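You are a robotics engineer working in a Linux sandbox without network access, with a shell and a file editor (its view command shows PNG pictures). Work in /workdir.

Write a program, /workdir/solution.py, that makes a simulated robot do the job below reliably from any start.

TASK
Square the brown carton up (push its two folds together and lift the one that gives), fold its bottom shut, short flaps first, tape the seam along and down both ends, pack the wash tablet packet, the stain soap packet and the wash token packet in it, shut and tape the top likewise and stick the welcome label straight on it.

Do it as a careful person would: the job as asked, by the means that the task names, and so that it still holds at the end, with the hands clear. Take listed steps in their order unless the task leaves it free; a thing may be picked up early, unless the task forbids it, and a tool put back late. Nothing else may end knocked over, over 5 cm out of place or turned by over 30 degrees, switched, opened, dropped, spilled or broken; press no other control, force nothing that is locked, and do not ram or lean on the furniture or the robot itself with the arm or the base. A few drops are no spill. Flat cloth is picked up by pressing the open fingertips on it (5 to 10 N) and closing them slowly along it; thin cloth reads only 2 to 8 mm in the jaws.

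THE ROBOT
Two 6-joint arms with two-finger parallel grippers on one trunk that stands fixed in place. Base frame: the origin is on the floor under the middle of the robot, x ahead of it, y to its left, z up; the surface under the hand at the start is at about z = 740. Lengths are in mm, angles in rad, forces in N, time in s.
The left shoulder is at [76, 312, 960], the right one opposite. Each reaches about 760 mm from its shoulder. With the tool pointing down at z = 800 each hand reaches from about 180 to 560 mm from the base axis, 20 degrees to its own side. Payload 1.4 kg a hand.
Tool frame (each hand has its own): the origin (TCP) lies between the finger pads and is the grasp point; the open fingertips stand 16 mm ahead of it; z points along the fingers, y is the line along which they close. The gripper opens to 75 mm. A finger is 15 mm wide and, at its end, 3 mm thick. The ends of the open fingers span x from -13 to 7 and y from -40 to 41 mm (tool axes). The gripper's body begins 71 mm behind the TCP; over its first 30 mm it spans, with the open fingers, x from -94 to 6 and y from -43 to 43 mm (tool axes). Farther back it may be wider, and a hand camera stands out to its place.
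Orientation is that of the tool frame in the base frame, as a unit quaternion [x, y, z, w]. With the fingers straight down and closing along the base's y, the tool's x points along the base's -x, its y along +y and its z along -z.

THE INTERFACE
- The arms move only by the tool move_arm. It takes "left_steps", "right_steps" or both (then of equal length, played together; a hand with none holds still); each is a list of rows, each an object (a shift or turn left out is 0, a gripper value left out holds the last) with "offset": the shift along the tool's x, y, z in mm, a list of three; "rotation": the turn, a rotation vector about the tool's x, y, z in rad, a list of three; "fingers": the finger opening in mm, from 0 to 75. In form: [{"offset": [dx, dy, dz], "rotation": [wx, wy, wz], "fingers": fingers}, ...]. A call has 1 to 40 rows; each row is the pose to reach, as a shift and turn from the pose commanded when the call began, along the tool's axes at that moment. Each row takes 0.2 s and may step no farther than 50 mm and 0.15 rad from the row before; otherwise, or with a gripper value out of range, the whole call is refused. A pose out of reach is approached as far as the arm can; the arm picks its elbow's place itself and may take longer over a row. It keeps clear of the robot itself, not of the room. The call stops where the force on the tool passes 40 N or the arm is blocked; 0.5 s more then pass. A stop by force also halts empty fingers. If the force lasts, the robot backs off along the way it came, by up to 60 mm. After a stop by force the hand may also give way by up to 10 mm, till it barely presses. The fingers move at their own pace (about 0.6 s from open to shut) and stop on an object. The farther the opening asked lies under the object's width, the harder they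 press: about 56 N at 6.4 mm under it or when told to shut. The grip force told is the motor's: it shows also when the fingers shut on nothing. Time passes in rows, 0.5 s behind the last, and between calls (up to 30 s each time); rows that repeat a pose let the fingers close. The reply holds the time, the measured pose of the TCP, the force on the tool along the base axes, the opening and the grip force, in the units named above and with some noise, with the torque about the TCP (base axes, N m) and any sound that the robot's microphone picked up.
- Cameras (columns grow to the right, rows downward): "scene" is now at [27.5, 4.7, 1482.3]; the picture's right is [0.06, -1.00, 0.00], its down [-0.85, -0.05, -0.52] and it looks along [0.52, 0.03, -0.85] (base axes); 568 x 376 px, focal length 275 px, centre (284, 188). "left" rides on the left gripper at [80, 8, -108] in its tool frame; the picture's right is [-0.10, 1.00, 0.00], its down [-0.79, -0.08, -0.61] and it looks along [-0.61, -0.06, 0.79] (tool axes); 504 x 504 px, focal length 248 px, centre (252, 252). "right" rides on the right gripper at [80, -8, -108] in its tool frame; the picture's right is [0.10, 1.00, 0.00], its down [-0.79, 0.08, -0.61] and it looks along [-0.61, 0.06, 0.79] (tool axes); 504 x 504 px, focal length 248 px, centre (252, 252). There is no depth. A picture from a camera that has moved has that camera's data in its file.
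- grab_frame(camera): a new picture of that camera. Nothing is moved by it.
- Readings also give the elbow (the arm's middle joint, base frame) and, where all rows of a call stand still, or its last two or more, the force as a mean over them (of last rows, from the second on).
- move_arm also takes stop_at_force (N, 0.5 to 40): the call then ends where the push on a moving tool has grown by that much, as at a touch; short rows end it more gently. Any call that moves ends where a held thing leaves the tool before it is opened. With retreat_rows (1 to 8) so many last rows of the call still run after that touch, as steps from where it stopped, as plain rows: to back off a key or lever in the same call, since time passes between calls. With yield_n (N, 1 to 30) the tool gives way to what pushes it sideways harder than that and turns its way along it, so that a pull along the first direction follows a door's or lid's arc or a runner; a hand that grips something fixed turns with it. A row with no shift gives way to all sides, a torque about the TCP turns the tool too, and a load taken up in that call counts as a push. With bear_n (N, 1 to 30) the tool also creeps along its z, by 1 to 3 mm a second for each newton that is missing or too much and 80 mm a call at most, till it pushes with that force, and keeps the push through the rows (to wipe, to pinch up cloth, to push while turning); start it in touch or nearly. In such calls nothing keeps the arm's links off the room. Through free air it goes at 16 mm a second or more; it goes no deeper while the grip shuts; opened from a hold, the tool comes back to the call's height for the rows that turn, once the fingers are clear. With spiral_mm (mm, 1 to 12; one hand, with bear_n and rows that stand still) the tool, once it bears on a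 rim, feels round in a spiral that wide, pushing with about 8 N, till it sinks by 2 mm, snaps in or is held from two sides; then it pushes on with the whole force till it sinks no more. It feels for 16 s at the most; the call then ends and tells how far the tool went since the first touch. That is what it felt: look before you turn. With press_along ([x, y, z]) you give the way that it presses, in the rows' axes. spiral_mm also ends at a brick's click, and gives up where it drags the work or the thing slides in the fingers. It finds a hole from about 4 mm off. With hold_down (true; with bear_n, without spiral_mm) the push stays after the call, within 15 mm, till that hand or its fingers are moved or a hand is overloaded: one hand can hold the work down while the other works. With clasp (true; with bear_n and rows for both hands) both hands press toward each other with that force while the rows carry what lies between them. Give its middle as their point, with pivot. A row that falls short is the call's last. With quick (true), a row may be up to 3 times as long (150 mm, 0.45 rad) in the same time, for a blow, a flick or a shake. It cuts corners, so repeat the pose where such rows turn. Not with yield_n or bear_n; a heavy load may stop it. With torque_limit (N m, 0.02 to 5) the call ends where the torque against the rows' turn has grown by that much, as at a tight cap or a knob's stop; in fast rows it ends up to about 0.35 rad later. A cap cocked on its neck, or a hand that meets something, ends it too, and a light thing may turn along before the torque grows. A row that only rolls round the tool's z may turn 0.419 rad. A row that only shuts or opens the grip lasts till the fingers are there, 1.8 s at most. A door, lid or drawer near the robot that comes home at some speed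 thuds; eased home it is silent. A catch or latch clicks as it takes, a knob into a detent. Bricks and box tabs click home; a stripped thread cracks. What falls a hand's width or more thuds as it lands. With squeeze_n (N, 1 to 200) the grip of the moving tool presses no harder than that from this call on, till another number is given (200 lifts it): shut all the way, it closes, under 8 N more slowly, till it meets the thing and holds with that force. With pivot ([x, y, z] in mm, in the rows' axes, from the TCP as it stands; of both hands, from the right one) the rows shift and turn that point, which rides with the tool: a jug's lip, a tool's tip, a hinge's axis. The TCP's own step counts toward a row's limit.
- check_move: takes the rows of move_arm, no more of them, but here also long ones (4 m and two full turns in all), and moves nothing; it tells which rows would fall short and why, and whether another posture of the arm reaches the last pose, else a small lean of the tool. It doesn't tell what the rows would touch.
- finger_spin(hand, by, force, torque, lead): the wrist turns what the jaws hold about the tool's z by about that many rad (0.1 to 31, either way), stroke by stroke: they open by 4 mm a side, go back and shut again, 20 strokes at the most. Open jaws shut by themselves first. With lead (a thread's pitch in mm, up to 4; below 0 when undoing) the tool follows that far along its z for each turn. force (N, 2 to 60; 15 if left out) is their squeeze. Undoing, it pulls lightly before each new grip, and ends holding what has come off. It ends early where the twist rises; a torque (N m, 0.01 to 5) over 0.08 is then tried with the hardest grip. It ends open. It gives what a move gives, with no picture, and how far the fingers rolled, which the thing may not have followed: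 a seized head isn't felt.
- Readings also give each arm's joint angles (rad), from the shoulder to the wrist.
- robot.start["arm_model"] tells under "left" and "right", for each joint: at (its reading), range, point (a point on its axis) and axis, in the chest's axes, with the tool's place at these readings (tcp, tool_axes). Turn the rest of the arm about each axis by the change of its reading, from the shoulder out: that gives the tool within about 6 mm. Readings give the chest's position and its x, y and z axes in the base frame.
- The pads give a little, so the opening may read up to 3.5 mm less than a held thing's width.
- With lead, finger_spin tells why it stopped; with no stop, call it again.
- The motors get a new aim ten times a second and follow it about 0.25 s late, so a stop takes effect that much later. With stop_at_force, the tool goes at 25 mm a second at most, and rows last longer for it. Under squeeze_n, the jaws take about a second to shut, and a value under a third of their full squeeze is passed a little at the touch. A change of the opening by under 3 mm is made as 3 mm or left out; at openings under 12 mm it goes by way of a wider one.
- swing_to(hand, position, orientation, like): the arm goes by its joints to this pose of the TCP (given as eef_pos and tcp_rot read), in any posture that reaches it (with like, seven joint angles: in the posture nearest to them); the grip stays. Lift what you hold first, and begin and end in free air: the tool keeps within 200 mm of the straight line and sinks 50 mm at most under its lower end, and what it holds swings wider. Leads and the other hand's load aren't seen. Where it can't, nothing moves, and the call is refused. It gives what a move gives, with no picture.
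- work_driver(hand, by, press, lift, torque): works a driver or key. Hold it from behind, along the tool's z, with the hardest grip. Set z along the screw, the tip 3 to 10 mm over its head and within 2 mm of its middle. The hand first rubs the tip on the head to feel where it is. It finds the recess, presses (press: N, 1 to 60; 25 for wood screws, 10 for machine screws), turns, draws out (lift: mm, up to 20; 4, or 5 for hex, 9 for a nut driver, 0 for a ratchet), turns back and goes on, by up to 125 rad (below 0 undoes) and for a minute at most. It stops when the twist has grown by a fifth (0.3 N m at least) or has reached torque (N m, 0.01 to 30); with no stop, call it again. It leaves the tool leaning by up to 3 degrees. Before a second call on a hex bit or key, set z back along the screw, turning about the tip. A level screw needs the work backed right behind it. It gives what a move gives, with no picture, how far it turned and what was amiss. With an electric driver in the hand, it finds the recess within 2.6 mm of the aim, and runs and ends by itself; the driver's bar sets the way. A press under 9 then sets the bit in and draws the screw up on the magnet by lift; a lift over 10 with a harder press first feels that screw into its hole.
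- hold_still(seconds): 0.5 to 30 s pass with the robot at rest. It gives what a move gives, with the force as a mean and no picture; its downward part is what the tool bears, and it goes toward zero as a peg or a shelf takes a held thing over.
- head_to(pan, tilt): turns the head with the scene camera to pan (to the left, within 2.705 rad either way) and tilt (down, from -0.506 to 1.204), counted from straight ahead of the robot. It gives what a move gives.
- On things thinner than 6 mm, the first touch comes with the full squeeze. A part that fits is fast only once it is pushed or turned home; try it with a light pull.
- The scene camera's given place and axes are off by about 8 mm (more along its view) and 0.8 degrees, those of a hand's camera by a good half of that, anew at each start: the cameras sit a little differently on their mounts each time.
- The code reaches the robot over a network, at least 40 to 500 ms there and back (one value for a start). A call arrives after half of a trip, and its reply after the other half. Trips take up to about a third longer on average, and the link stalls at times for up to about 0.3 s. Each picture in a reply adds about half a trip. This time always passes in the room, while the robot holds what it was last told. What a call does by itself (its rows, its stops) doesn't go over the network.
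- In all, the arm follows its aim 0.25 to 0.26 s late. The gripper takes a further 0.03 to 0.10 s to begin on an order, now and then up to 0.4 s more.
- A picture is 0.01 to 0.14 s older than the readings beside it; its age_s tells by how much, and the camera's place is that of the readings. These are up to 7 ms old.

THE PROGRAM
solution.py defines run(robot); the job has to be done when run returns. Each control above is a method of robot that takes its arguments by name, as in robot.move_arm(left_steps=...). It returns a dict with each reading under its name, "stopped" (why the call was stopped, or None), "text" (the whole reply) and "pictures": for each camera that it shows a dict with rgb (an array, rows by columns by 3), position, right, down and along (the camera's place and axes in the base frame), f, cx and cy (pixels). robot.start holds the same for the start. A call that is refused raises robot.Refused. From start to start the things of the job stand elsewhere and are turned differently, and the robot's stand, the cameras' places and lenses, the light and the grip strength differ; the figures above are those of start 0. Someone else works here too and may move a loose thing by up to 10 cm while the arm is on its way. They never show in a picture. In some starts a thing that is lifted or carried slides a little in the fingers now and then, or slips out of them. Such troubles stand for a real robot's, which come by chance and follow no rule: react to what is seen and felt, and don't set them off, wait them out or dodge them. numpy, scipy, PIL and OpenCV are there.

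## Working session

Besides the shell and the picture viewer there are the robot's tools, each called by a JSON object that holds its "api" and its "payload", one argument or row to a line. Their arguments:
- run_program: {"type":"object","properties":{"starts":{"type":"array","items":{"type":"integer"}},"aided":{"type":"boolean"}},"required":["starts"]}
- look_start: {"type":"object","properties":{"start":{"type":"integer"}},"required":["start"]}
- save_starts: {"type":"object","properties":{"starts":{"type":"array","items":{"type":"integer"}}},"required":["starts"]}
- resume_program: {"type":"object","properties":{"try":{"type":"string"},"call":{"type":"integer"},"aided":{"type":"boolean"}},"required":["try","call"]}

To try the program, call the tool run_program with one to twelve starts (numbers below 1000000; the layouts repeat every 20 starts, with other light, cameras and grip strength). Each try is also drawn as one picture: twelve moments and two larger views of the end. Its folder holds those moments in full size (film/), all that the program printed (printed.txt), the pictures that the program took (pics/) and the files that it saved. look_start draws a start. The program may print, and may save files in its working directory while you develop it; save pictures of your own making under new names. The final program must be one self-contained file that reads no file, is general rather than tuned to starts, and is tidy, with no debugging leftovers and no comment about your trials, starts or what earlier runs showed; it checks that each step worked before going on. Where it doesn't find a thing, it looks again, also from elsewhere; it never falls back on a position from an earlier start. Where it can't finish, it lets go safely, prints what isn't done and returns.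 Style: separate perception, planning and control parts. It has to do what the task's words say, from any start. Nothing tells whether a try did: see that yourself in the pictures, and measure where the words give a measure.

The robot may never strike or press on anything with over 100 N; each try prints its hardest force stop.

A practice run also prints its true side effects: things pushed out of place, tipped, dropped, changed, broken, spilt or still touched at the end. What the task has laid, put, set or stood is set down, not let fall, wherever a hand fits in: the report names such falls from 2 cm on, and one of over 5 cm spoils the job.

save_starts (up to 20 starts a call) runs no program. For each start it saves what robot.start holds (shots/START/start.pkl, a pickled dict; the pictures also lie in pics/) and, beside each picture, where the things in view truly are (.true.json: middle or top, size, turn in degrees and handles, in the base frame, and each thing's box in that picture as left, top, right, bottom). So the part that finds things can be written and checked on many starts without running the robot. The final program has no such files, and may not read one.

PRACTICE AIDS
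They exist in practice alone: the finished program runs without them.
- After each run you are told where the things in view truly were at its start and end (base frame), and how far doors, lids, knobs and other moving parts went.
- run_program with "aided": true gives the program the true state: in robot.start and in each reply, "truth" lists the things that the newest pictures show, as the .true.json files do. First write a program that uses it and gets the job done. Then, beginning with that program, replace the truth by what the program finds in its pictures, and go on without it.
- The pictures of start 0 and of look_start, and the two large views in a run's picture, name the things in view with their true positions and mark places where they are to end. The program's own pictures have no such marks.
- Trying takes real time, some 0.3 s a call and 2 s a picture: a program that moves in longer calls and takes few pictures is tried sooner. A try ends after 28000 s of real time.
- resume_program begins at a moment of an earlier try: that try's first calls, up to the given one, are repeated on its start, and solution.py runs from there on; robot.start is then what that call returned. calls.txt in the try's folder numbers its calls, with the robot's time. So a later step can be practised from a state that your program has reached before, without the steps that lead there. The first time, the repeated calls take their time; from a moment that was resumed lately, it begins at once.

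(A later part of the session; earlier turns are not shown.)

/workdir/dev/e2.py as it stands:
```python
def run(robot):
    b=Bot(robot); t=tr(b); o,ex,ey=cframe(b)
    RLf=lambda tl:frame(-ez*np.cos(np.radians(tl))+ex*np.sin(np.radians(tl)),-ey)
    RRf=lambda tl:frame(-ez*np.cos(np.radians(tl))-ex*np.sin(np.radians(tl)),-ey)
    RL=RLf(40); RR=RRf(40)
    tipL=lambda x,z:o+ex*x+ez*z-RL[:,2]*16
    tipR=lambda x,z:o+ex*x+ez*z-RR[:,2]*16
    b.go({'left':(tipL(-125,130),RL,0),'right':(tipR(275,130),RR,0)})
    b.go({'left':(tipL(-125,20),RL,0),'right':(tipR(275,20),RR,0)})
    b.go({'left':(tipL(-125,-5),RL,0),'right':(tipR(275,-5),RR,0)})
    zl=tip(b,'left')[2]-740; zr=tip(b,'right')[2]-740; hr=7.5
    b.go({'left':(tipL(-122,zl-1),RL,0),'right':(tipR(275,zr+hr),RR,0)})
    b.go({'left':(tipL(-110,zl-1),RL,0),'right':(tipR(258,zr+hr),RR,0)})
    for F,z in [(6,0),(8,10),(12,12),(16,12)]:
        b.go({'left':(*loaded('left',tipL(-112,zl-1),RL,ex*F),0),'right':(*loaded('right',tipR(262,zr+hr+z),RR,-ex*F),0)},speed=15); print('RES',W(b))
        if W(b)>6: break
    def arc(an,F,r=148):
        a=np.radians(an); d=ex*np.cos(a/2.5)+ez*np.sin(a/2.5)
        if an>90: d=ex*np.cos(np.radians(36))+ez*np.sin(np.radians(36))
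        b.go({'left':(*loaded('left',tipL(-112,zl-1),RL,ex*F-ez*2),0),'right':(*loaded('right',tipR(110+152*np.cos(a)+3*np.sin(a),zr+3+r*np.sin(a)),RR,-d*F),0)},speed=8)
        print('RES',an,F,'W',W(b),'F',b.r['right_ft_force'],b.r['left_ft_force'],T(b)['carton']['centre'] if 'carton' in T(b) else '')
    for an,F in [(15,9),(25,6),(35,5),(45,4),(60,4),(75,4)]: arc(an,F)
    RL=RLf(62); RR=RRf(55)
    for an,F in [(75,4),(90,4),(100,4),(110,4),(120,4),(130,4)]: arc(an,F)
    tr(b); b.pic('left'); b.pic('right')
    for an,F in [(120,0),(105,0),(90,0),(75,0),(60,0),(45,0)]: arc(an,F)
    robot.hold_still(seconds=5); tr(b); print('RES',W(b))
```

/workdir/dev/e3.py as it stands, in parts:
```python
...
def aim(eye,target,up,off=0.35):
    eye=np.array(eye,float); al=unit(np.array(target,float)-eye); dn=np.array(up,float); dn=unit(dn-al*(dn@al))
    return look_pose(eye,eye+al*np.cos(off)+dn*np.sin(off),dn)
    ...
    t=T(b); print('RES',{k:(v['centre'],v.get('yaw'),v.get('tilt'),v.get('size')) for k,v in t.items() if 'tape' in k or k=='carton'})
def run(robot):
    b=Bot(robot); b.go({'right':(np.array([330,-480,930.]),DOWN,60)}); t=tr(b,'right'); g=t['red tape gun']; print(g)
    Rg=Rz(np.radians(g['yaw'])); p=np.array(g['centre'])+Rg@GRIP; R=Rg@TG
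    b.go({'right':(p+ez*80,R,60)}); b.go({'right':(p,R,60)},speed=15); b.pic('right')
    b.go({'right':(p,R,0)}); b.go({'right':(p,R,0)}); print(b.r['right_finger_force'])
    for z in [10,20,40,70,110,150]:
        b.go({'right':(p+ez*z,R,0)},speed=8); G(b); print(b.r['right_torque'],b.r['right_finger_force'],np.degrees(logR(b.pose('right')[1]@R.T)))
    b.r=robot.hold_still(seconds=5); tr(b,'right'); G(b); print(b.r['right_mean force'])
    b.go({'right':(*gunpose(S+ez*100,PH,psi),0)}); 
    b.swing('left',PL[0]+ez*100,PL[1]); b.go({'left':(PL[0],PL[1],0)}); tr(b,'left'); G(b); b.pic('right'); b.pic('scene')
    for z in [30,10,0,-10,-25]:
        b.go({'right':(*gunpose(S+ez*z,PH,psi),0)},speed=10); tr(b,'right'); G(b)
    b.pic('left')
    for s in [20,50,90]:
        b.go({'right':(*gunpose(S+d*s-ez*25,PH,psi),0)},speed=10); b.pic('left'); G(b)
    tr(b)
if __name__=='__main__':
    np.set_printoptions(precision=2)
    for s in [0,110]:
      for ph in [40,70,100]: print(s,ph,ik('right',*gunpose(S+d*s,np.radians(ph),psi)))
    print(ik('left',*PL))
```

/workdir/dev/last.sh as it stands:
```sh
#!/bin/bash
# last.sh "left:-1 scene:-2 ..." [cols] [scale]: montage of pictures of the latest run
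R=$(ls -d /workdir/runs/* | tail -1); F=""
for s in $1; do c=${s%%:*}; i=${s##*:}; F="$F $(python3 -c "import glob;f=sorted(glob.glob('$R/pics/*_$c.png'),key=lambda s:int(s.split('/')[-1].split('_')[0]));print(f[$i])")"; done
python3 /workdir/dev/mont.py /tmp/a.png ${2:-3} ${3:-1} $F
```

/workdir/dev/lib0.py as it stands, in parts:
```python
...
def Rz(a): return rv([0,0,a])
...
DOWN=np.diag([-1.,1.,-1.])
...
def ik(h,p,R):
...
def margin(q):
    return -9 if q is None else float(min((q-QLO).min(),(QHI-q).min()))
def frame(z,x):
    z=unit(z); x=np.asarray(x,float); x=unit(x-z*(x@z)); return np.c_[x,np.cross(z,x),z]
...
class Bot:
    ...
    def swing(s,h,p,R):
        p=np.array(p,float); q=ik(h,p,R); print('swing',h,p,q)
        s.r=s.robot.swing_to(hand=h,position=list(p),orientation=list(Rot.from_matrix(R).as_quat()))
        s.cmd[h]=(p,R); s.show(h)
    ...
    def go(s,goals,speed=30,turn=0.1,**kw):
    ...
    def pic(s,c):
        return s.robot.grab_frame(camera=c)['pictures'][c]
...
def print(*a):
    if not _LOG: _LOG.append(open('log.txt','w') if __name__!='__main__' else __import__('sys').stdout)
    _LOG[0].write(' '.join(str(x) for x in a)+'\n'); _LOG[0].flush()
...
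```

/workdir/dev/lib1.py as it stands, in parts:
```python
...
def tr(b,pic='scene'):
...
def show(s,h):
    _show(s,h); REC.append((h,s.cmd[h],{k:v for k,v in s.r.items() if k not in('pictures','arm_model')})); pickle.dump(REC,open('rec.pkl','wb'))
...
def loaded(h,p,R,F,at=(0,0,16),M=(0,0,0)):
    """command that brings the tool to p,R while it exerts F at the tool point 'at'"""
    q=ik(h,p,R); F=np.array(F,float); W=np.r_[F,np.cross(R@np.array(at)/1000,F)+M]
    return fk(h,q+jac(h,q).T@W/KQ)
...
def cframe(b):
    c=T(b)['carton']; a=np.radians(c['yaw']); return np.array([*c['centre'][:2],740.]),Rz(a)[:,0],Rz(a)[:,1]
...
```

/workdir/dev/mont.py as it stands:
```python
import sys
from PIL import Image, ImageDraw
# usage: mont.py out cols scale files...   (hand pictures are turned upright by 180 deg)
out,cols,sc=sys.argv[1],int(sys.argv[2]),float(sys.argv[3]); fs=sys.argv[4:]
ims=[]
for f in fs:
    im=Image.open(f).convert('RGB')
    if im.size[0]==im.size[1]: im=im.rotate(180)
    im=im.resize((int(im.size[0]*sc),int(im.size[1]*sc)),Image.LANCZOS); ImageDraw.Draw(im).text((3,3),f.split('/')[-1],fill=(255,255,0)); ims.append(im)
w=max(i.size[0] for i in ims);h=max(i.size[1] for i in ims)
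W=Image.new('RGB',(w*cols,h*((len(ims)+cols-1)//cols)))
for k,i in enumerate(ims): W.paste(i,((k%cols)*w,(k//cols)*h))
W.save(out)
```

View /tmp/f.png

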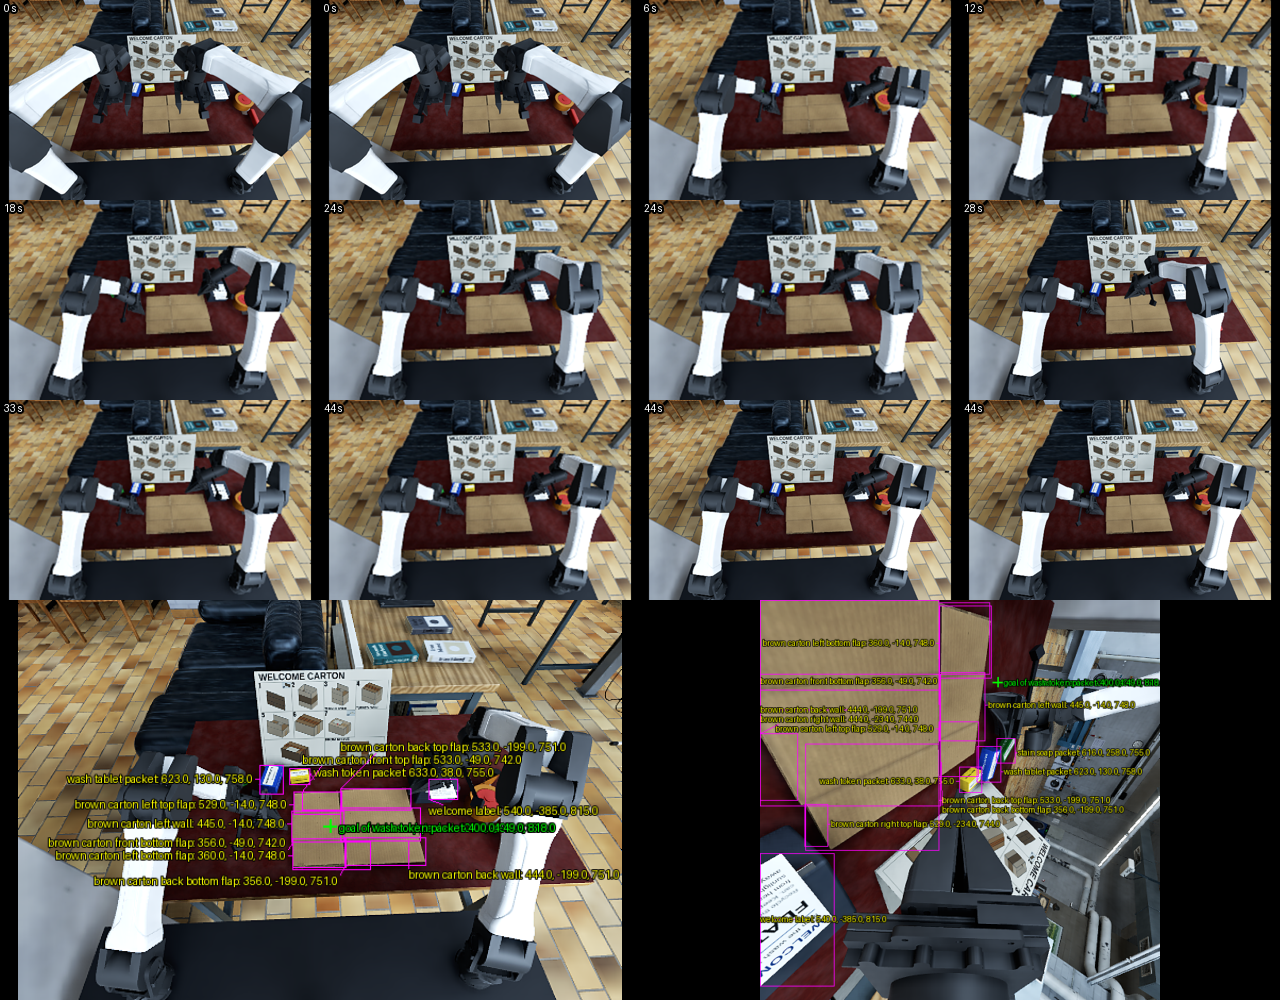

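```bash
cd /workdir/dev; cat > lay.py <<'EOF'
import json,glob,pickle,numpy as np,cv2
def truth(i):
    T={}
    for f in glob.glob(f'/workdir/shots/{i}/pics/*.true.json'):
        for t in json.load(open(f))['things']: T[t['name']]=t
    return T
if __name__=='__main__':
  tiles=[]
  for i in range(20):
    s=pickle.load(open(f'/workdir/shots/{i}/start.pkl','rb')); P=s['pictures']['scene']
    k=4.; W,H=int(1500/k),int(900/k)
    Y,X=np.meshgrid(750-np.arange(W)*k,1000-np.arange(H)*k)
    D=np.dstack([X,Y,X*0+742])-P['position']; z=D@P['along']
    u=(D@P['right'])/z*P['f']+P['cx']; v=(D@P['down'])/z*P['f']+P['cy']
    im=cv2.remap(np.ascontiguousarray(P['rgb'][...,::-1]),u.astype('f4'),v.astype('f4'),cv2.INTER_LINEAR)
    px=lambda p:(int((750-p[1])/k),int((1000-p[0])/k))
    for n,t in truth(i).items():
        if 'size' not in t or 'centre' not in t: continue
        a=np.radians(t['yaw']); ex=np.array([np.cos(a),np.sin(a)]); ey=np.array([-ex[1],ex[0]]); c=np.array(t['centre'][:2]); sx,sy=t['size'][:2]
        if n=='brown carton': c=c+75*ex; sx,sy=370,250
        cv2.polylines(im,[np.array([px(c+ex*sx/2*a+ey*sy/2*b) for a,b in[(1,1),(1,-1),(-1,-1),(-1,1)]])],True,(0,255,255),1)
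    cv2.drawMarker(im,px([400,0]),(0,255,0),0,10); cv2.putText(im,str(i),(5,20),0,0.7,(255,0,255),2)
    tiles.append(im)
  cv2.imwrite('/tmp/a.png',np.vstack([np.hstack(tiles[r*4:r*4+4]) for r in range(5)]))
EOF
python3 lay.py
```

```text
(no output)
```

View /tmp/a.png

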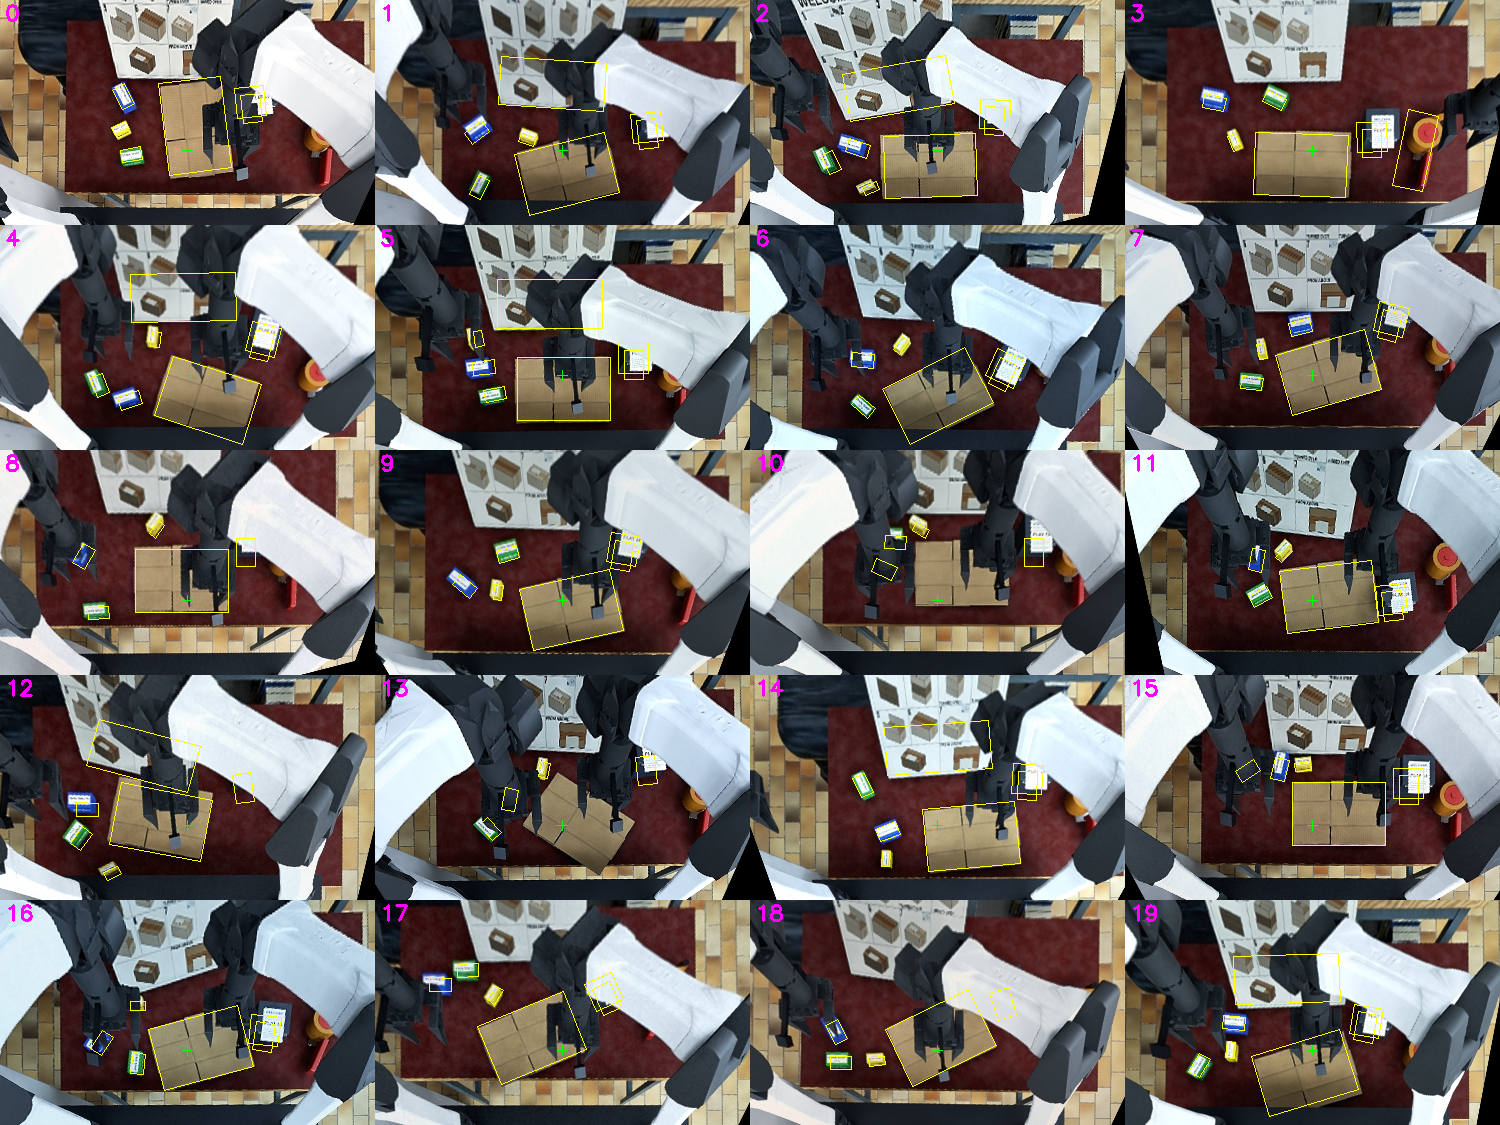

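```bash
cd /workdir/dev; sed -i 's/RL=RLf(62); RR=RRf(55)/RL=RLf(57); RR=RRf(55)/' e2.py; cat lib0.py lib1.py e2.py > ../solution.py
cat > /workdir/dev/r.sh <<'EOF'
#!/bin/bash
R=$(ls -d /workdir/runs/* | tail -1); grep -E "${1:-RES|TRUTH|!!}" $R/log.txt | cut -c1-${2:-200}; cp $R/film.png /tmp/f.png
EOF
chmod +x r.sh
```

```text
(no output)
```

{"api": "run_program", "payload": {
  "starts": [9],
  "aided": true
}}

```text
start 9: the program ran to its end; ended at 44 s after 33 calls; force stops 0; side effects: none; picture: runs/017_start9/film.png
truly, at the start (base frame, mm): brown carton middle [343.0, 38.0, 742.0], turned -77.0 degrees; wash tablet packet middle [454.0, 390.0, 758.0], turned 51.0 degrees; brown carton inside top [299.0, 29.0, 818.0], turned -77.0 degrees; stain soap packet middle [581.0, 218.0, 755.0], turned -74.0 degrees; wash token packet middle [429.0, 257.0, 755.0], turned 173.0 degrees; welcome label middle [575.0, -240.0, 815.0], turned -100.0 degrees; brown carton back bottom flap middle [289.0, -127.0, 751.0], turned to 0.0 degrees (shut 90.0, open 0.0); brown carton front bottom flap middle [256.0, 19.0, 742.0], turned to 0.0 degrees (shut 90.0, open 0.0); brown carton back wall middle [376.0, -108.0, 751.0], turned to 178.0 degrees (shut 90.0, open 0.0); brown carton left bottom flap middle [252.0, 54.0, 748.0], turned to 0.0 degrees (shut 90.0, open 0.0); brown carton left wall middle [335.0, 73.0, 748.0], turned to 2.0 degrees (shut 90.0, open 0.0); brown carton back top flap middle [462.0, -88.0, 751.0], turned to 0.0 degrees (shut 90.0, open 0.0); brown carton front top flap middle [429.0, 58.0, 742.0], turned to 0.0 degrees (shut 90.0, open 0.0); brown carton left top flap middle [418.0, 91.0, 748.0], turned to 0.0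 degrees (shut 90.0, open 0.0); label feeder middle [601.0, -245.0, 777.0], turned -100.0 degrees
truly, at the end (base frame, mm): brown carton middle [343.0, 38.0, 742.0], turned -77.0 degrees; wash tablet packet middle [454.0, 390.0, 758.0], turned 51.0 degrees; brown carton inside top [299.0, 28.0, 818.0], turned -77.0 degrees; stain soap packet middle [581.0, 218.0, 755.0], turned -74.0 degrees; wash token packet middle [429.0, 257.0, 755.0], turned 173.0 degrees; welcome label middle [575.0, -240.0, 815.0], turned -100.0 degrees; brown carton left wall middle [335.0, 72.0, 748.0], turned to 2.0 degrees (shut 90.0, open 0.0); brown carton left bottom flap middle [252.0, 53.0, 748.0], turned to 0.0 degrees (shut 90.0, open 0.0); brown carton left top flap middle [418.0, 91.0, 748.0], turned to 0.0 degrees (shut 90.0, open 0.0); brown carton front bottom flap middle [256.0, 18.0, 742.0], turned to 0.0 degrees (shut 90.0, open 0.0); brown carton right wall middle [384.0, -143.0, 744.0], turned to 2.0 degrees (shut 90.0, open 0.0); brown carton front top flap middle [429.0, 57.0, 742.0], turned to 0.0 degrees (shut 90.0, open 0.0); brown carton back wall middle [376.0, -109.0, 751.0], turned to 178.0 degrees (shut 90.0, open 0.0); brown carton right top flap middle [466.0, -124.0, 744.0], turned to -0.0 degrees (shut 90.0, open 0.0); brown carton right bottom flap middle [301.0, -162.0, 744.0], turned to -0.0 degrees (shut 90.0, open 0.0); brown carton back top flap middle [462.0, -89.0, 751.0], turned to 0.0 degrees (shut 90.0, open 0.0)
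truly, parts that move: brown carton back bottom flap turns from 90 (shut) to 0 (open) degrees: 0 at the start, 0 to 0 on the way, 0 at the end; brown carton front bottom flap turns from 90 (shut) to 0 (open) degrees: 0 at the start, 0 to 0 on the way, 0 at the end; brown carton back wall turns from 90 (shut) to 0 (open) degrees: 178 at the start, 178 to 178 on the way, 178 at the end; brown carton left bottom flap turns from 90 (shut) to 0 (open) degrees: 0 at the start, 0 to 0 on the way, 0 at the end; brown carton left wall turns from 90 (shut) to 0 (open) degrees: 2 at the start, 2 to 2 on the way, 2 at the end; brown carton back top flap turns from 90 (shut) to 0 (open) degrees: 0 at the start, 0 to 0 on the way, 0 at the end; brown carton front top flap turns from 90 (shut) to 0 (open) degrees: 0 at the start, 0 to 0 on the way, 0 at the end; brown carton left top flap turns from 90 (shut) to 0 (open) degrees: 0 at the start, 0 to 0 on the way, 0 at the end
```

```bash
/workdir/dev/r.sh
```

```text
  TRUTH carton [343.0, 38.0, 742.0] yaw -77.0 tilt 0 z [740.0, 743.0] W=2.0 
RES 2.0
RES 2.0
RES 2.0
RES 2.0
RES 15 9 W 2.0 F [3.9, -1.6, -1.1] [-0.8, -0.3, 1.2] [343.0, 37.0, 742.0]
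RES 25 6 W 2.0 F [0.2, 1.4, -0.4] [-1.3, -0.5, 1.2] [343.0, 37.0, 742.0]
RES 35 5 W 2.0 F [-0.3, -0.6, -1.1] [-0.5, 0.1, 0.7] [343.0, 37.0, 742.0]
RES 45 4 W 2.0 F [3.8, -1.5, -1.2] [0.2, 0.3, 0.0] [343.0, 37.0, 742.0]
RES 60 4 W 2.0 F [2.6, -0.3, 0.2] [0.4, -0.1, 0.3] [343.0, 37.0, 742.0]
RES 75 4 W 2.0 F [-1.3, -0.6, -0.8] [-0.2, 0.0, 0.7] [343.0, 37.0, 742.0]
RES 75 4 W 2.0 F [-0.7, 0.9, 1.8] [0.4, -0.3, 0.9] [343.0, 38.0, 742.0]
RES 90 4 W 2.0 F [3.6, -0.7, 0.1] [0.2, 0.1, -0.1] [343.0, 38.0, 742.0]
RES 100 4 W 2.0 F [1.7, 0.4, 0.1] [-0.1, -0.5, 0.2] [343.0, 38.0, 742.0]
RES 110 4 W 2.0 F [0.6, -0.3, -0.1] [0.3, 0.0, 0.6] [343.0, 38.0, 742.0]
RES 120 4 W 2.0 F [2.2, 0.6, -1.1] [-0.1, 0.4, 0.4] [343.0, 38.0, 742.0]
RES 130 4 W 2.0 F [2.8, -0.4, 1.1] [0.0, -0.2, 1.1] [343.0, 38.0, 742.0]
  TRUTH carton [343.0, 38.0, 742.0] yaw -77.0 tilt 0 z [740.0, 743.0] W=2.0 
RES 120 0 W 2.0 F [3.9, 1.6, -1.1] [-1.1, 0.1, 1.6] [343.0, 38.0, 742.0]
RES 105 0 W 2.0 F [0.0, 0.3, -0.3] [-0.4, -0.5, 1.0] [343.0, 38.0, 742.0]
RES 90 0 W 2.0 F [0.7, -0.2, -0.5] [-1.0, 0.1, 1.2] [343.0, 38.0, 742.0]
RES 75 0 W 2.0 F [-6.2, 1.6, -0.4] [-0.8, -0.7, 1.5] [343.0, 38.0, 742.0]
RES 60 0 W 2.0 F [0.7, 0.8, 0.5] [0.0, -0.4, 1.1] [343.0, 38.0, 742.0]
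RES 45 0 W 2.0 F [-2.1, 0.1, 0.8] [-0.7, 0.0, 1.2] [343.0, 38.0, 742.0]
  TRUTH carton [343.0, 38.0, 742.0] yaw -77.0 tilt 0 z [740.0, 743.0] W=2.0 
RES 2.0
```

```bash
cd /workdir; head -30 runs/017_start9/log.txt; cp runs/017_start9/film/$(ls runs/017_start9/film | sed -n 4p) /tmp/a.png; ls runs/017_start9/film; grep -n "" runs/011_start14/log.txt | head -40 | cut -c1-150
```

```text
  TRUTH carton [343.0, 38.0, 742.0] yaw -77.0 tilt 0 z [740.0, 743.0] W=2.0 
  t 3.3 l [313 170 884] err [1 1 2] F [0 2 0] w 0.0 
  t 3.3 r [ 406 -241  882] err [-1 -1  0] F [-6  2  0] w 0.0 
  t 4.7 l [315 171 776] err [2 1 3] F [0 0 2] w 0.0 
  t 4.7 r [ 410 -240  787] err [ 3  0 15] F [-2 -1  6] w 0.0 
  t 5.5 l [314 170 748] err [2 0 1] F [0 1 2] w 0.0 
  t 5.5 r [ 411 -238  786] err [ 4  2 39] F [-11  -3  17] w 0.0 
  t 6.5 l [314 168 748] err [1 1 1] F [0 0 0] w 0.0 
  t 6.5 r [ 406 -242  791] err [-1 -2 -3] F [ 4 -2 -1] w 0.0 
  t 7.3 l [316 155 750] err [0 0 2] F [0 0 2] w 0.0 
  t 7.3 r [ 403 -224  793] err [-1 -1 -1] F [-2  0  0] w 0.0 
  t 8.3 l [323 145 758] err [-1  2 -1] F [1 0 0] w 0.0 
  t 8.3 r [ 396 -208  803] err [ 1 -2 -1] F [ 0 -1  0] w 0.0 
RES 2.0
  t 9.3 l [325 140 762] err [-1  2 -1] F [-1  0 -1] w 0.0 
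  t 9.3 r [ 390 -201  813] err [-1 -2 -4] F [ 1 -1 -1] w 0.0 
RES 2.0
  t 10.3 l [328 130 770] err [-2  1 -2] F [ 0  1 -2] w 0.0 
  t 10.3 r [ 385 -188  825] err [ 0 -2 -2] F [-4 -1  1] w 0.0 
RES 2.0
  t 11.3 l [332 122 779] err [-1  2 -2] F [0 1 0] w 0.0 
  t 11.3 r [ 381 -175  833] err [ 1 -2 -1] F [ 3 -1 -1] w 0.0 
RES 2.0
  t 12.7 l [327 137 762] err [ 1 -2  2] F [-1  0  1] w 0.0 
  t 12.7 r [ 389 -192  839] err [-1  1 -1] F [ 4 -2 -1] w 0.0 
RES 15 9 W 2.0 F [3.9, -1.6, -1.1] [-0.8, -0.3, 1.2] [343.0, 37.0, 742.0]
  t 13.9 l [322 146 755] err [ 0 -1  1] F [-1  0  1] w 0.0 
  t 13.9 r [ 392 -195  855] err [-1  0 -3] F [0 1 0] w 0.0 
RES 25 6 W 2.0 F [0.2, 1.4, -0.4] [-1.3, -0.5, 1.2] [343.0, 37.0, 742.0]
  t 15.1 l [321 148 754] err [ 0 -1  2] F [0 0 1] w 0.0 
00_0s.png
01_0s.png
02_6s.png
03_11s.png
04_18s.png
05_24s.png
06_24s.png
07_28s.png
08_33s.png
09_44s.png
10_44s.png
11_44s.png
1:  TRUTH carton [347.0, -61.0, 742.0] yaw -85.0 tilt 0 z [740.0, 743.0] W=2.0 
2:  t 3.9 l [333  76 882] err [-2  2 -1] F [-2  1  0] w 0.0 
3:  t 3.9 r [ 369 -345  883] err [-3  0  0] F [0 1 1] w 0.0 
4:  t 5.4 l [337  72 774] err [ 2 -2  1] F [-1  0  1] w 0.0 
5:  t 5.4 r [ 371 -348  774] err [-1 -3  2] F [ 2 -1 -1] w 0.0 
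6:  t 6.3 l [336  73 756] err [ 1 -1  8] F [-2  6  9] w 0.0 
7:  t 6.3 r [ 371 -347  755] err [-1 -2  8] F [ 2 -4  4] w 0.0 
8:  t 7.2 l [336  72 757] err [0 1 2] F [0 2 1] w 0.0 
9:  t 7.2 r [ 370 -345  759] err [-2  0 -3] F [-1  0 -1] w 0.0 
10:  t 8.1 l [336  58 757] err [-1  0  2] F [0 0 2] w 0.0 
11:  t 8.1 r [ 370 -330  762] err [ 0 -1 -1] F [ 3 -3 -1] w 0.0 
12:  t 9.2 l [338  56 759] err [ -5  13 -11] F [0 4 0] w 0.0 
13:  t 9.2 r [ 369 -328  764] err [  7 -19  -9] F [ 0 -5  1] w 0.0 
14:  t 10.3 l [339  55 759] err [ -7  19 -16] F [-1  7  1] w 0.0 
15:  t 10.3 r [ 369 -327  773] err [  9 -25 -14] F [ 2 -7 -2] w 0.0 
16:  t 11.6 l [339  54 760] err [-10  30 -26] F [-2 11 -1] w 0.0 
17:  t 11.6 r [ 367 -325  775] err [ 11 -37 -22] F [ -1 -10   0] w 0.0 
18:  t 12.7 l [339  54 760] err [-11  41 -37] F [ 0 14 -1] w 0.0 
19:  t 12.7 r [ 367 -324  778] err [ 15 -50 -27] F [  2 -15   0] w 0.0 
20:  t 14.4 l [340  55 758] err [ -5  20 -15] F [0 6 1] w 0.0 
21:  t 14.4 r [ 366 -324  792] err [  6 -29 -17] F [ 0 -7 -2] w 0.0 
22:RES 15 9 W 8.8 F [0.0, -7.0, -1.5] [0.4, 6.3, 1.4] [348.0, -60.0, 746.0] 2
23:  t 15.7 l [340  56 758] err [-2 12 -8] F [0 6 2] w 0.0 
24:  t 15.7 r [ 368 -321  816] err [  5 -22 -11] F [ 0 -6 -1] w 0.0 
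25:RES 25 6 W 8.5 F [-0.2, -5.7, -0.6] [0.3, 5.9, 1.8] [349.0, -60.0, 753.0] 6
26:  t 17.0 l [340  57 758] err [-1 10 -6] F [-1  6  4] w 0.0 
27:  t 17.0 r [ 372 -315  837] err [  8 -24 -10] F [ 0 -8  1] w 0.0 
28:RES 35 5 W 8.5 F [-0.1, -7.5, 0.8] [-1.2, 6.1, 3.9] [350.0, -58.0, 759.0] 9
29:  t 18.3 l [340  60 758] err [ 0  9 -3] F [-1  5  4] w 0.0 
30:  t 18.3 r [ 374 -307  857] err [ 10 -29  -9] F [ 4 -9  1] w 0.0 
31:RES 45 4 W 8.5 F [4.5, -8.8, 0.6] [-0.6, 5.3, 4.5] [350.0, -55.0, 765.0] 12
32:  t 20.0 l [339  61 757] err [-1 11 -4] F [0 4 3] w 0.0 
33:  t 20.0 r [ 366 -263  881] err [  5 -14  -6] F [ 4 -3  0] w 0.0 
34:RES 60 4 W 52.0 F [4.1, -3.2, 0.3] [0.1, 4.3, 2.7] [355.0, -55.0, 744.0] 1
35:  t 21.7 l [339  61 757] err [-1 11 -4] F [0 5 3] w 0.0 
36:  t 21.7 r [ 362 -224  898] err [ 3 -9 -2] F [ 3 -4  1] w 0.0 
37:RES 75 4 W 71.5 F [2.6, -3.8, 1.2] [-0.1, 5.2, 2.6] [354.0, -56.0, 742.0] 0
38:  t 23.4 l [339  61 757] err [-1 11 -4] F [0 3 1] w 0.0 
39:  t 23.4 r [ 359 -183  906] err [ 3 -5  2] F [ 4 -3  2] w 0.0 
40:RES 90 4 W 88.0 F [4.4, -2.7, 1.7] [-0.4, 2.9, 1.4] [354.0, -56.0, 743.0] 1
```

```bash
cd /workdir/dev; python3 - <<'EOF'
s=open('e3.py').read()
s=s[:s.index('psi=np')]+'''
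def run(robot):
    b=Bot(robot)
    p,R=aim([400,200,1010],[400,-100,1010],[0,0,-1],-0.45); print(ik('left',p,R))
    p,R=aim([400,230,1000],[400,-100,1000],[1,0,0],0.0)
    R=frame([0.0,-0.75,-0.66],[0,-0.66,0.75])
    R=frame([0.75,-0.66,0],[0,0,-1]) if 0 else R
    b.go({'right':(np.array([380,-130,930.]),DOWN,75)})
    b.go({'left':(np.array([330,260,900.]),Rz(0)@DOWN,75)})
    b.swing('left',*P1)
    for a in [0,np.pi/2]:
        for w in [75,0]:
            b.go({'right':(np.array([380,-130,930.]),Rz(a)@DOWN,w)}); b.r=robot.hold_still(seconds=1); b.pic('left'); b.show('right')
P1=None
best=None
for az in np.radians(np.arange(0,360,15)):
  for off in [0.4,0.55]:
    up=[np.cos(az),0,np.sin(az)]
    p,R=aim([380,190,1020],[380,-130,1020],up,off); m=margin(ik('left',p,R))
    if best is None or m>best: best=m; P1=(p,R)
if __name__=='__main__': print(best,P1)
'''
open('e5.py','w').write(s)
EOF
cat lib0.py lib1.py e5.py > ../solution.py; python3 ../solution.py
```

```text
0.5378604420251687 (array([ 344.7,   65.2, 1055.3]), array([[ 0.7,  0.7,  0.2],
       [ 0.3, -0. , -1. ],
       [-0.7,  0.7, -0.2]]))
```

{"api": "run_program", "payload": {
  "starts": [3]
}}

```text
start 3: the program ran to its end; ended at 20 s after 15 calls; force stops 0; side effects: none; picture: runs/018_start3/film.png
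truly, at the start (base frame, mm): brown carton middle [343.0, 122.0, 742.0], turned -92.0 degrees; wash tablet packet middle [589.0, 393.0, 758.0], turned 78.0 degrees; brown carton inside top [298.0, 124.0, 818.0], turned -92.0 degrees; stain soap packet middle [597.0, 152.0, 755.0], turned -116.0 degrees; wash token packet middle [431.0, 313.0, 755.0], turned -158.0 degrees; welcome label middle [426.0, -238.0, 815.0], turned -89.0 degrees; red tape gun middle [397.0, -412.0, 769.0], turned -12.0 degrees; label feeder middle [452.0, -238.0, 777.0], turned -89.0 degrees; brown carton right wall middle [337.0, -63.0, 744.0], turned to 2.0 degrees (shut 90.0, open 0.0); brown carton right bottom flap middle [252.0, -60.0, 744.0], turned to -0.0 degrees (shut 90.0, open 0.0); brown carton right top flap middle [422.0, -65.0, 744.0], turned to -0.0 degrees (shut 90.0, open 0.0); brown carton back wall middle [338.0, -28.0, 751.0], turned to 178.0 degrees (shut 90.0, open 0.0); brown carton back bottom flap middle [249.0, -25.0, 751.0], turned to 0.0 degrees (shut 90.0, open 0.0); brown carton back top flap middle [427.0, -30.0, 751.0], turned to 0.0 degrees (shut 90.0, open 0.0)
truly, at the end (base frame, mm): wash tablet packet middle [589.0, 393.0, 758.0], turned 78.0 degrees; brown carton inside top [298.0, 124.0, 818.0], turned -92.0 degrees; stain soap packet middle [597.0, 152.0, 755.0], turned -116.0 degrees; wash token packet middle [431.0, 313.0, 755.0], turned -158.0 degrees; welcome label middle [426.0, -238.0, 815.0], turned -89.0 degrees; label feeder middle [452.0, -238.0, 777.0], turned -89.0 degrees; brown carton right top flap middle [422.0, -65.0, 744.0], turned to -0.0 degrees (shut 90.0, open 0.0); brown carton right wall middle [337.0, -63.0, 744.0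], turned to 2.0 degrees (shut 90.0, open 0.0); brown carton back top flap middle [427.0, -30.0, 751.0], turned to 0.0 degrees (shut 90.0, open 0.0); brown carton back wall middle [338.0, -28.0, 751.0], turned to 178.0 degrees (shut 90.0, open 0.0); brown carton right bottom flap middle [252.0, -60.0, 744.0], turned to -0.0 degrees (shut 90.0, open 0.0); brown carton back bottom flap middle [249.0, -25.0, 751.0], turned to 0.0 degrees (shut 90.0, open 0.0); brown carton left wall middle [344.0, 157.0, 748.0], turned to 2.0 degrees (shut 90.0, open 0.0); brown carton front top flap middle [431.0, 119.0, 742.0], turned to 0.0 degrees (shut 90.0, open 0.0); brown carton left top flap middle [429.0, 155.0, 748.0], turned to 0.0 degrees (shut 90.0, open 0.0); brown carton front bottom flap middle [254.0, 125.0, 742.0], turned to 0.0 degrees (shut 90.0, open 0.0)
truly, parts that move: brown carton right wall turns from 90 (shut) to 0 (open) degrees: 2 at the start, 2 to 2 on the way, 2 at the end; brown carton right bottom flap turns from 90 (shut) to 0 (open) degrees: -0 at the start, -0 to -0 on the way, -0 at the end; brown carton right top flap turns from 90 (shut) to 0 (open) degrees: -0 at the start, -0 to -0 on the way, -0 at the end; brown carton back wall turns from 90 (shut) to 0 (open) degrees: 178 at the start, 178 to 178 on the way, 178 at the end; brown carton back bottom flap turns from 90 (shut) to 0 (open) degrees: 0 at the start, 0 to 0 on the way, 0 at the end; brown carton back top flap turns from 90 (shut) to 0 (open) degrees: 0 at the start, 0 to 0 on the way, 0 at the end; brown carton front top flap turns from 90 (shut) to 0 (open) degrees: 0 at the start, 0 to 0 on the way, 0 at the end; brown carton left top flap turns from 90 (shut) to 0 (open) degrees: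 0 at the start, 0 to 0 on the way, 0 at the end
```

```bash
cd /workdir; dev/last.sh "left:-4 left:-3 left:-2 left:-1" 2 1.4
```

```text
(no output)
```

View /tmp/a.png

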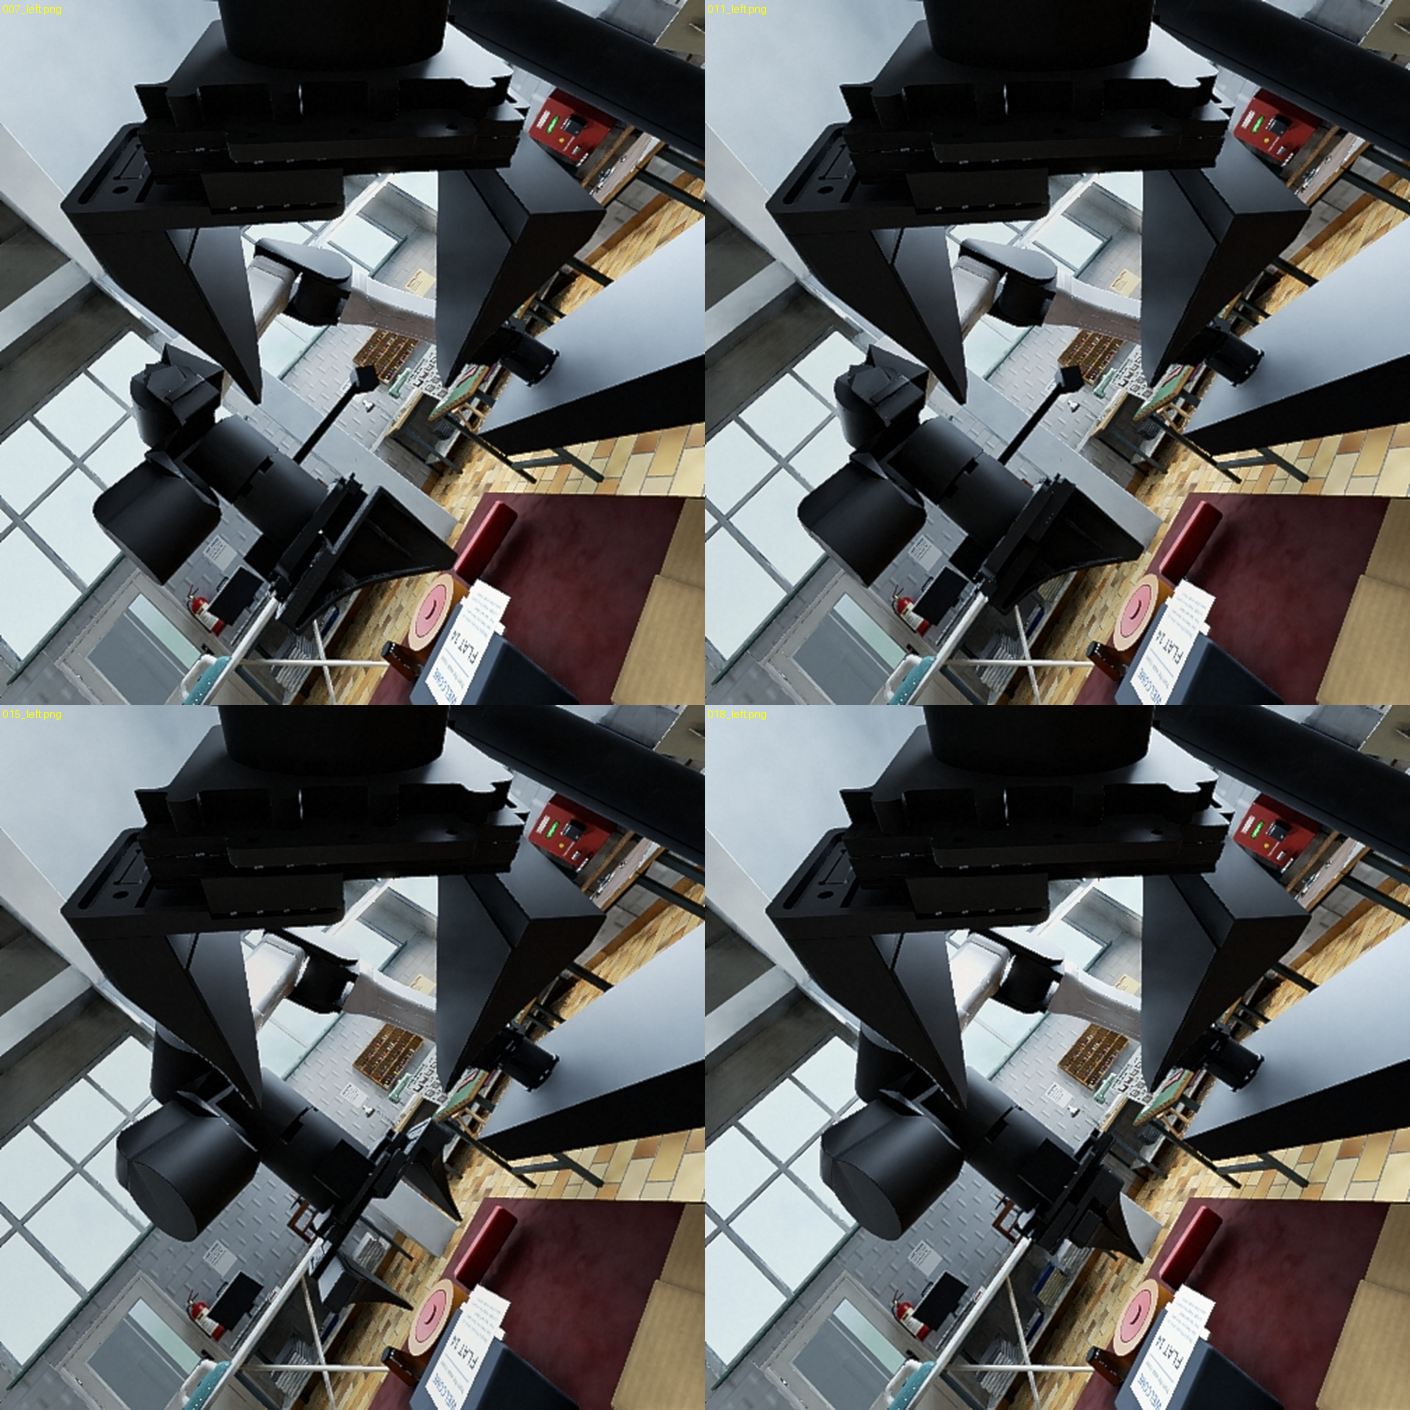

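```bash
cd /workdir/dev; cat > t.py <<'EOF'
import json,pickle,numpy as np,cv2
from lib0 import *
import builtins; print=builtins.print
R0='/workdir/runs/018_start3/'
rec=[x for x in pickle.load(open(R0+'rec.pkl','rb')) if x[0]=='right']
print(json.load(open(R0+'pics/007_left.json')))
out=[]
for n,ri,ax in(('011',-5,0),('015',-3,1),('018',-1,1)):
    r=rec[ri][2]; p=np.array(r['right_eef_pos']); R=Rot.from_quat(r['right_tcp_rot']).as_matrix()
    J=json.load(open(R0+f'pics/{n}_left.json')); im=cv2.imread(R0+f'pics/{n}_left.png'); im=(255*(im/255.)**0.5).astype('u1')
    k=2.; A,Z=np.meshgrid(np.arange(-170,130,1/k) if ax==0 else np.arange(-100,100,1/k),np.arange(-280,40,1/k))
    L=np.dstack([A,A*0,Z]) if ax==0 else np.dstack([A*0-44,A,Z])
    D=L@R.T+p-J['position']; z=D@J['along']; f=J.get('f',248)
    o=cv2.remap(im,((D@J['right'])/z*f+252).astype('f4'),((D@J['down'])/z*f+252).astype('f4'),cv2.INTER_CUBIC)
    for a in range(-160,130,20):
        x=int((a-A[0,0])*k); cv2.line(o,(x,0),(x,999),(0,255,255) if a else (0,0,255),1); cv2.putText(o,str(a),(x+2,12),0,0.35,(0,0,255))
    for a in range(-280,40,20):
        y=int((a+280)*k); cv2.line(o,(0,y),(999,y),(0,255,255) if a else (0,0,255),1); cv2.putText(o,str(a),(2,y-2),0,0.35,(0,0,255))
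    out.append(o)
cv2.imwrite('/tmp/a.png',np.hstack(out))
EOF
python3 t.py
```

```text
{'position': [387.0, 190.2, 1023.5], 'right': [0.6434, -0.0219, 0.7652], 'down': [-0.6996, 0.3892, 0.5993], 'along': [-0.311, -0.9209, 0.235], 'f': 248.2, 'cx': 252.0, 'cy': 252.0, 'age_s': 0.03}
```

View /tmp/a.png

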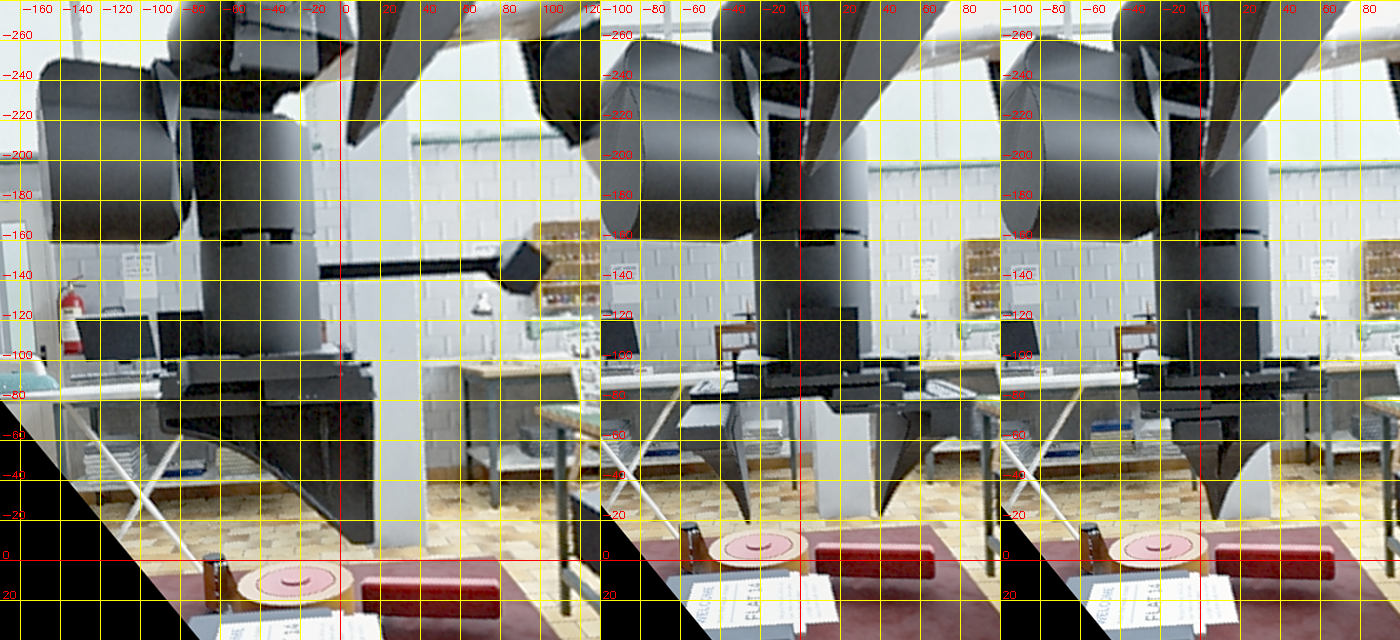

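```bash
cd /workdir/dev; python3 - <<'EOF'
s=open('e2.py').read()
s=s.replace("b=Bot(robot); t=tr(b); o,ex,ey=cframe(b)\n","""b=Bot(robot); t=tr(b); o,ex,ey=cframe(b)
    def press(o,ex,F,z=0):
        return {h:(*loaded(h,o+ex*x+ez*(zz+z+16),DOWN,-ez*F),0) for h,x,zz in (('left',-60,10),('right',150,12))}
    b.go(press(o,ex,0,100)); b.go(press(o,ex,0,10)); b.go(press(o,ex,6))
    b.go(press(np.array([385,90,740.]),ex,6),speed=10); tr(b); b.go(press(np.array([385,90,740.]),ex,0,100)); tr(b)
    o,ex,ey=cframe(b)
    if o[0]>420: return
""")
open('e2.py','w').write(s)
EOF
cat lib0.py lib1.py e2.py > ../solution.py
```

```text
(no output)
```

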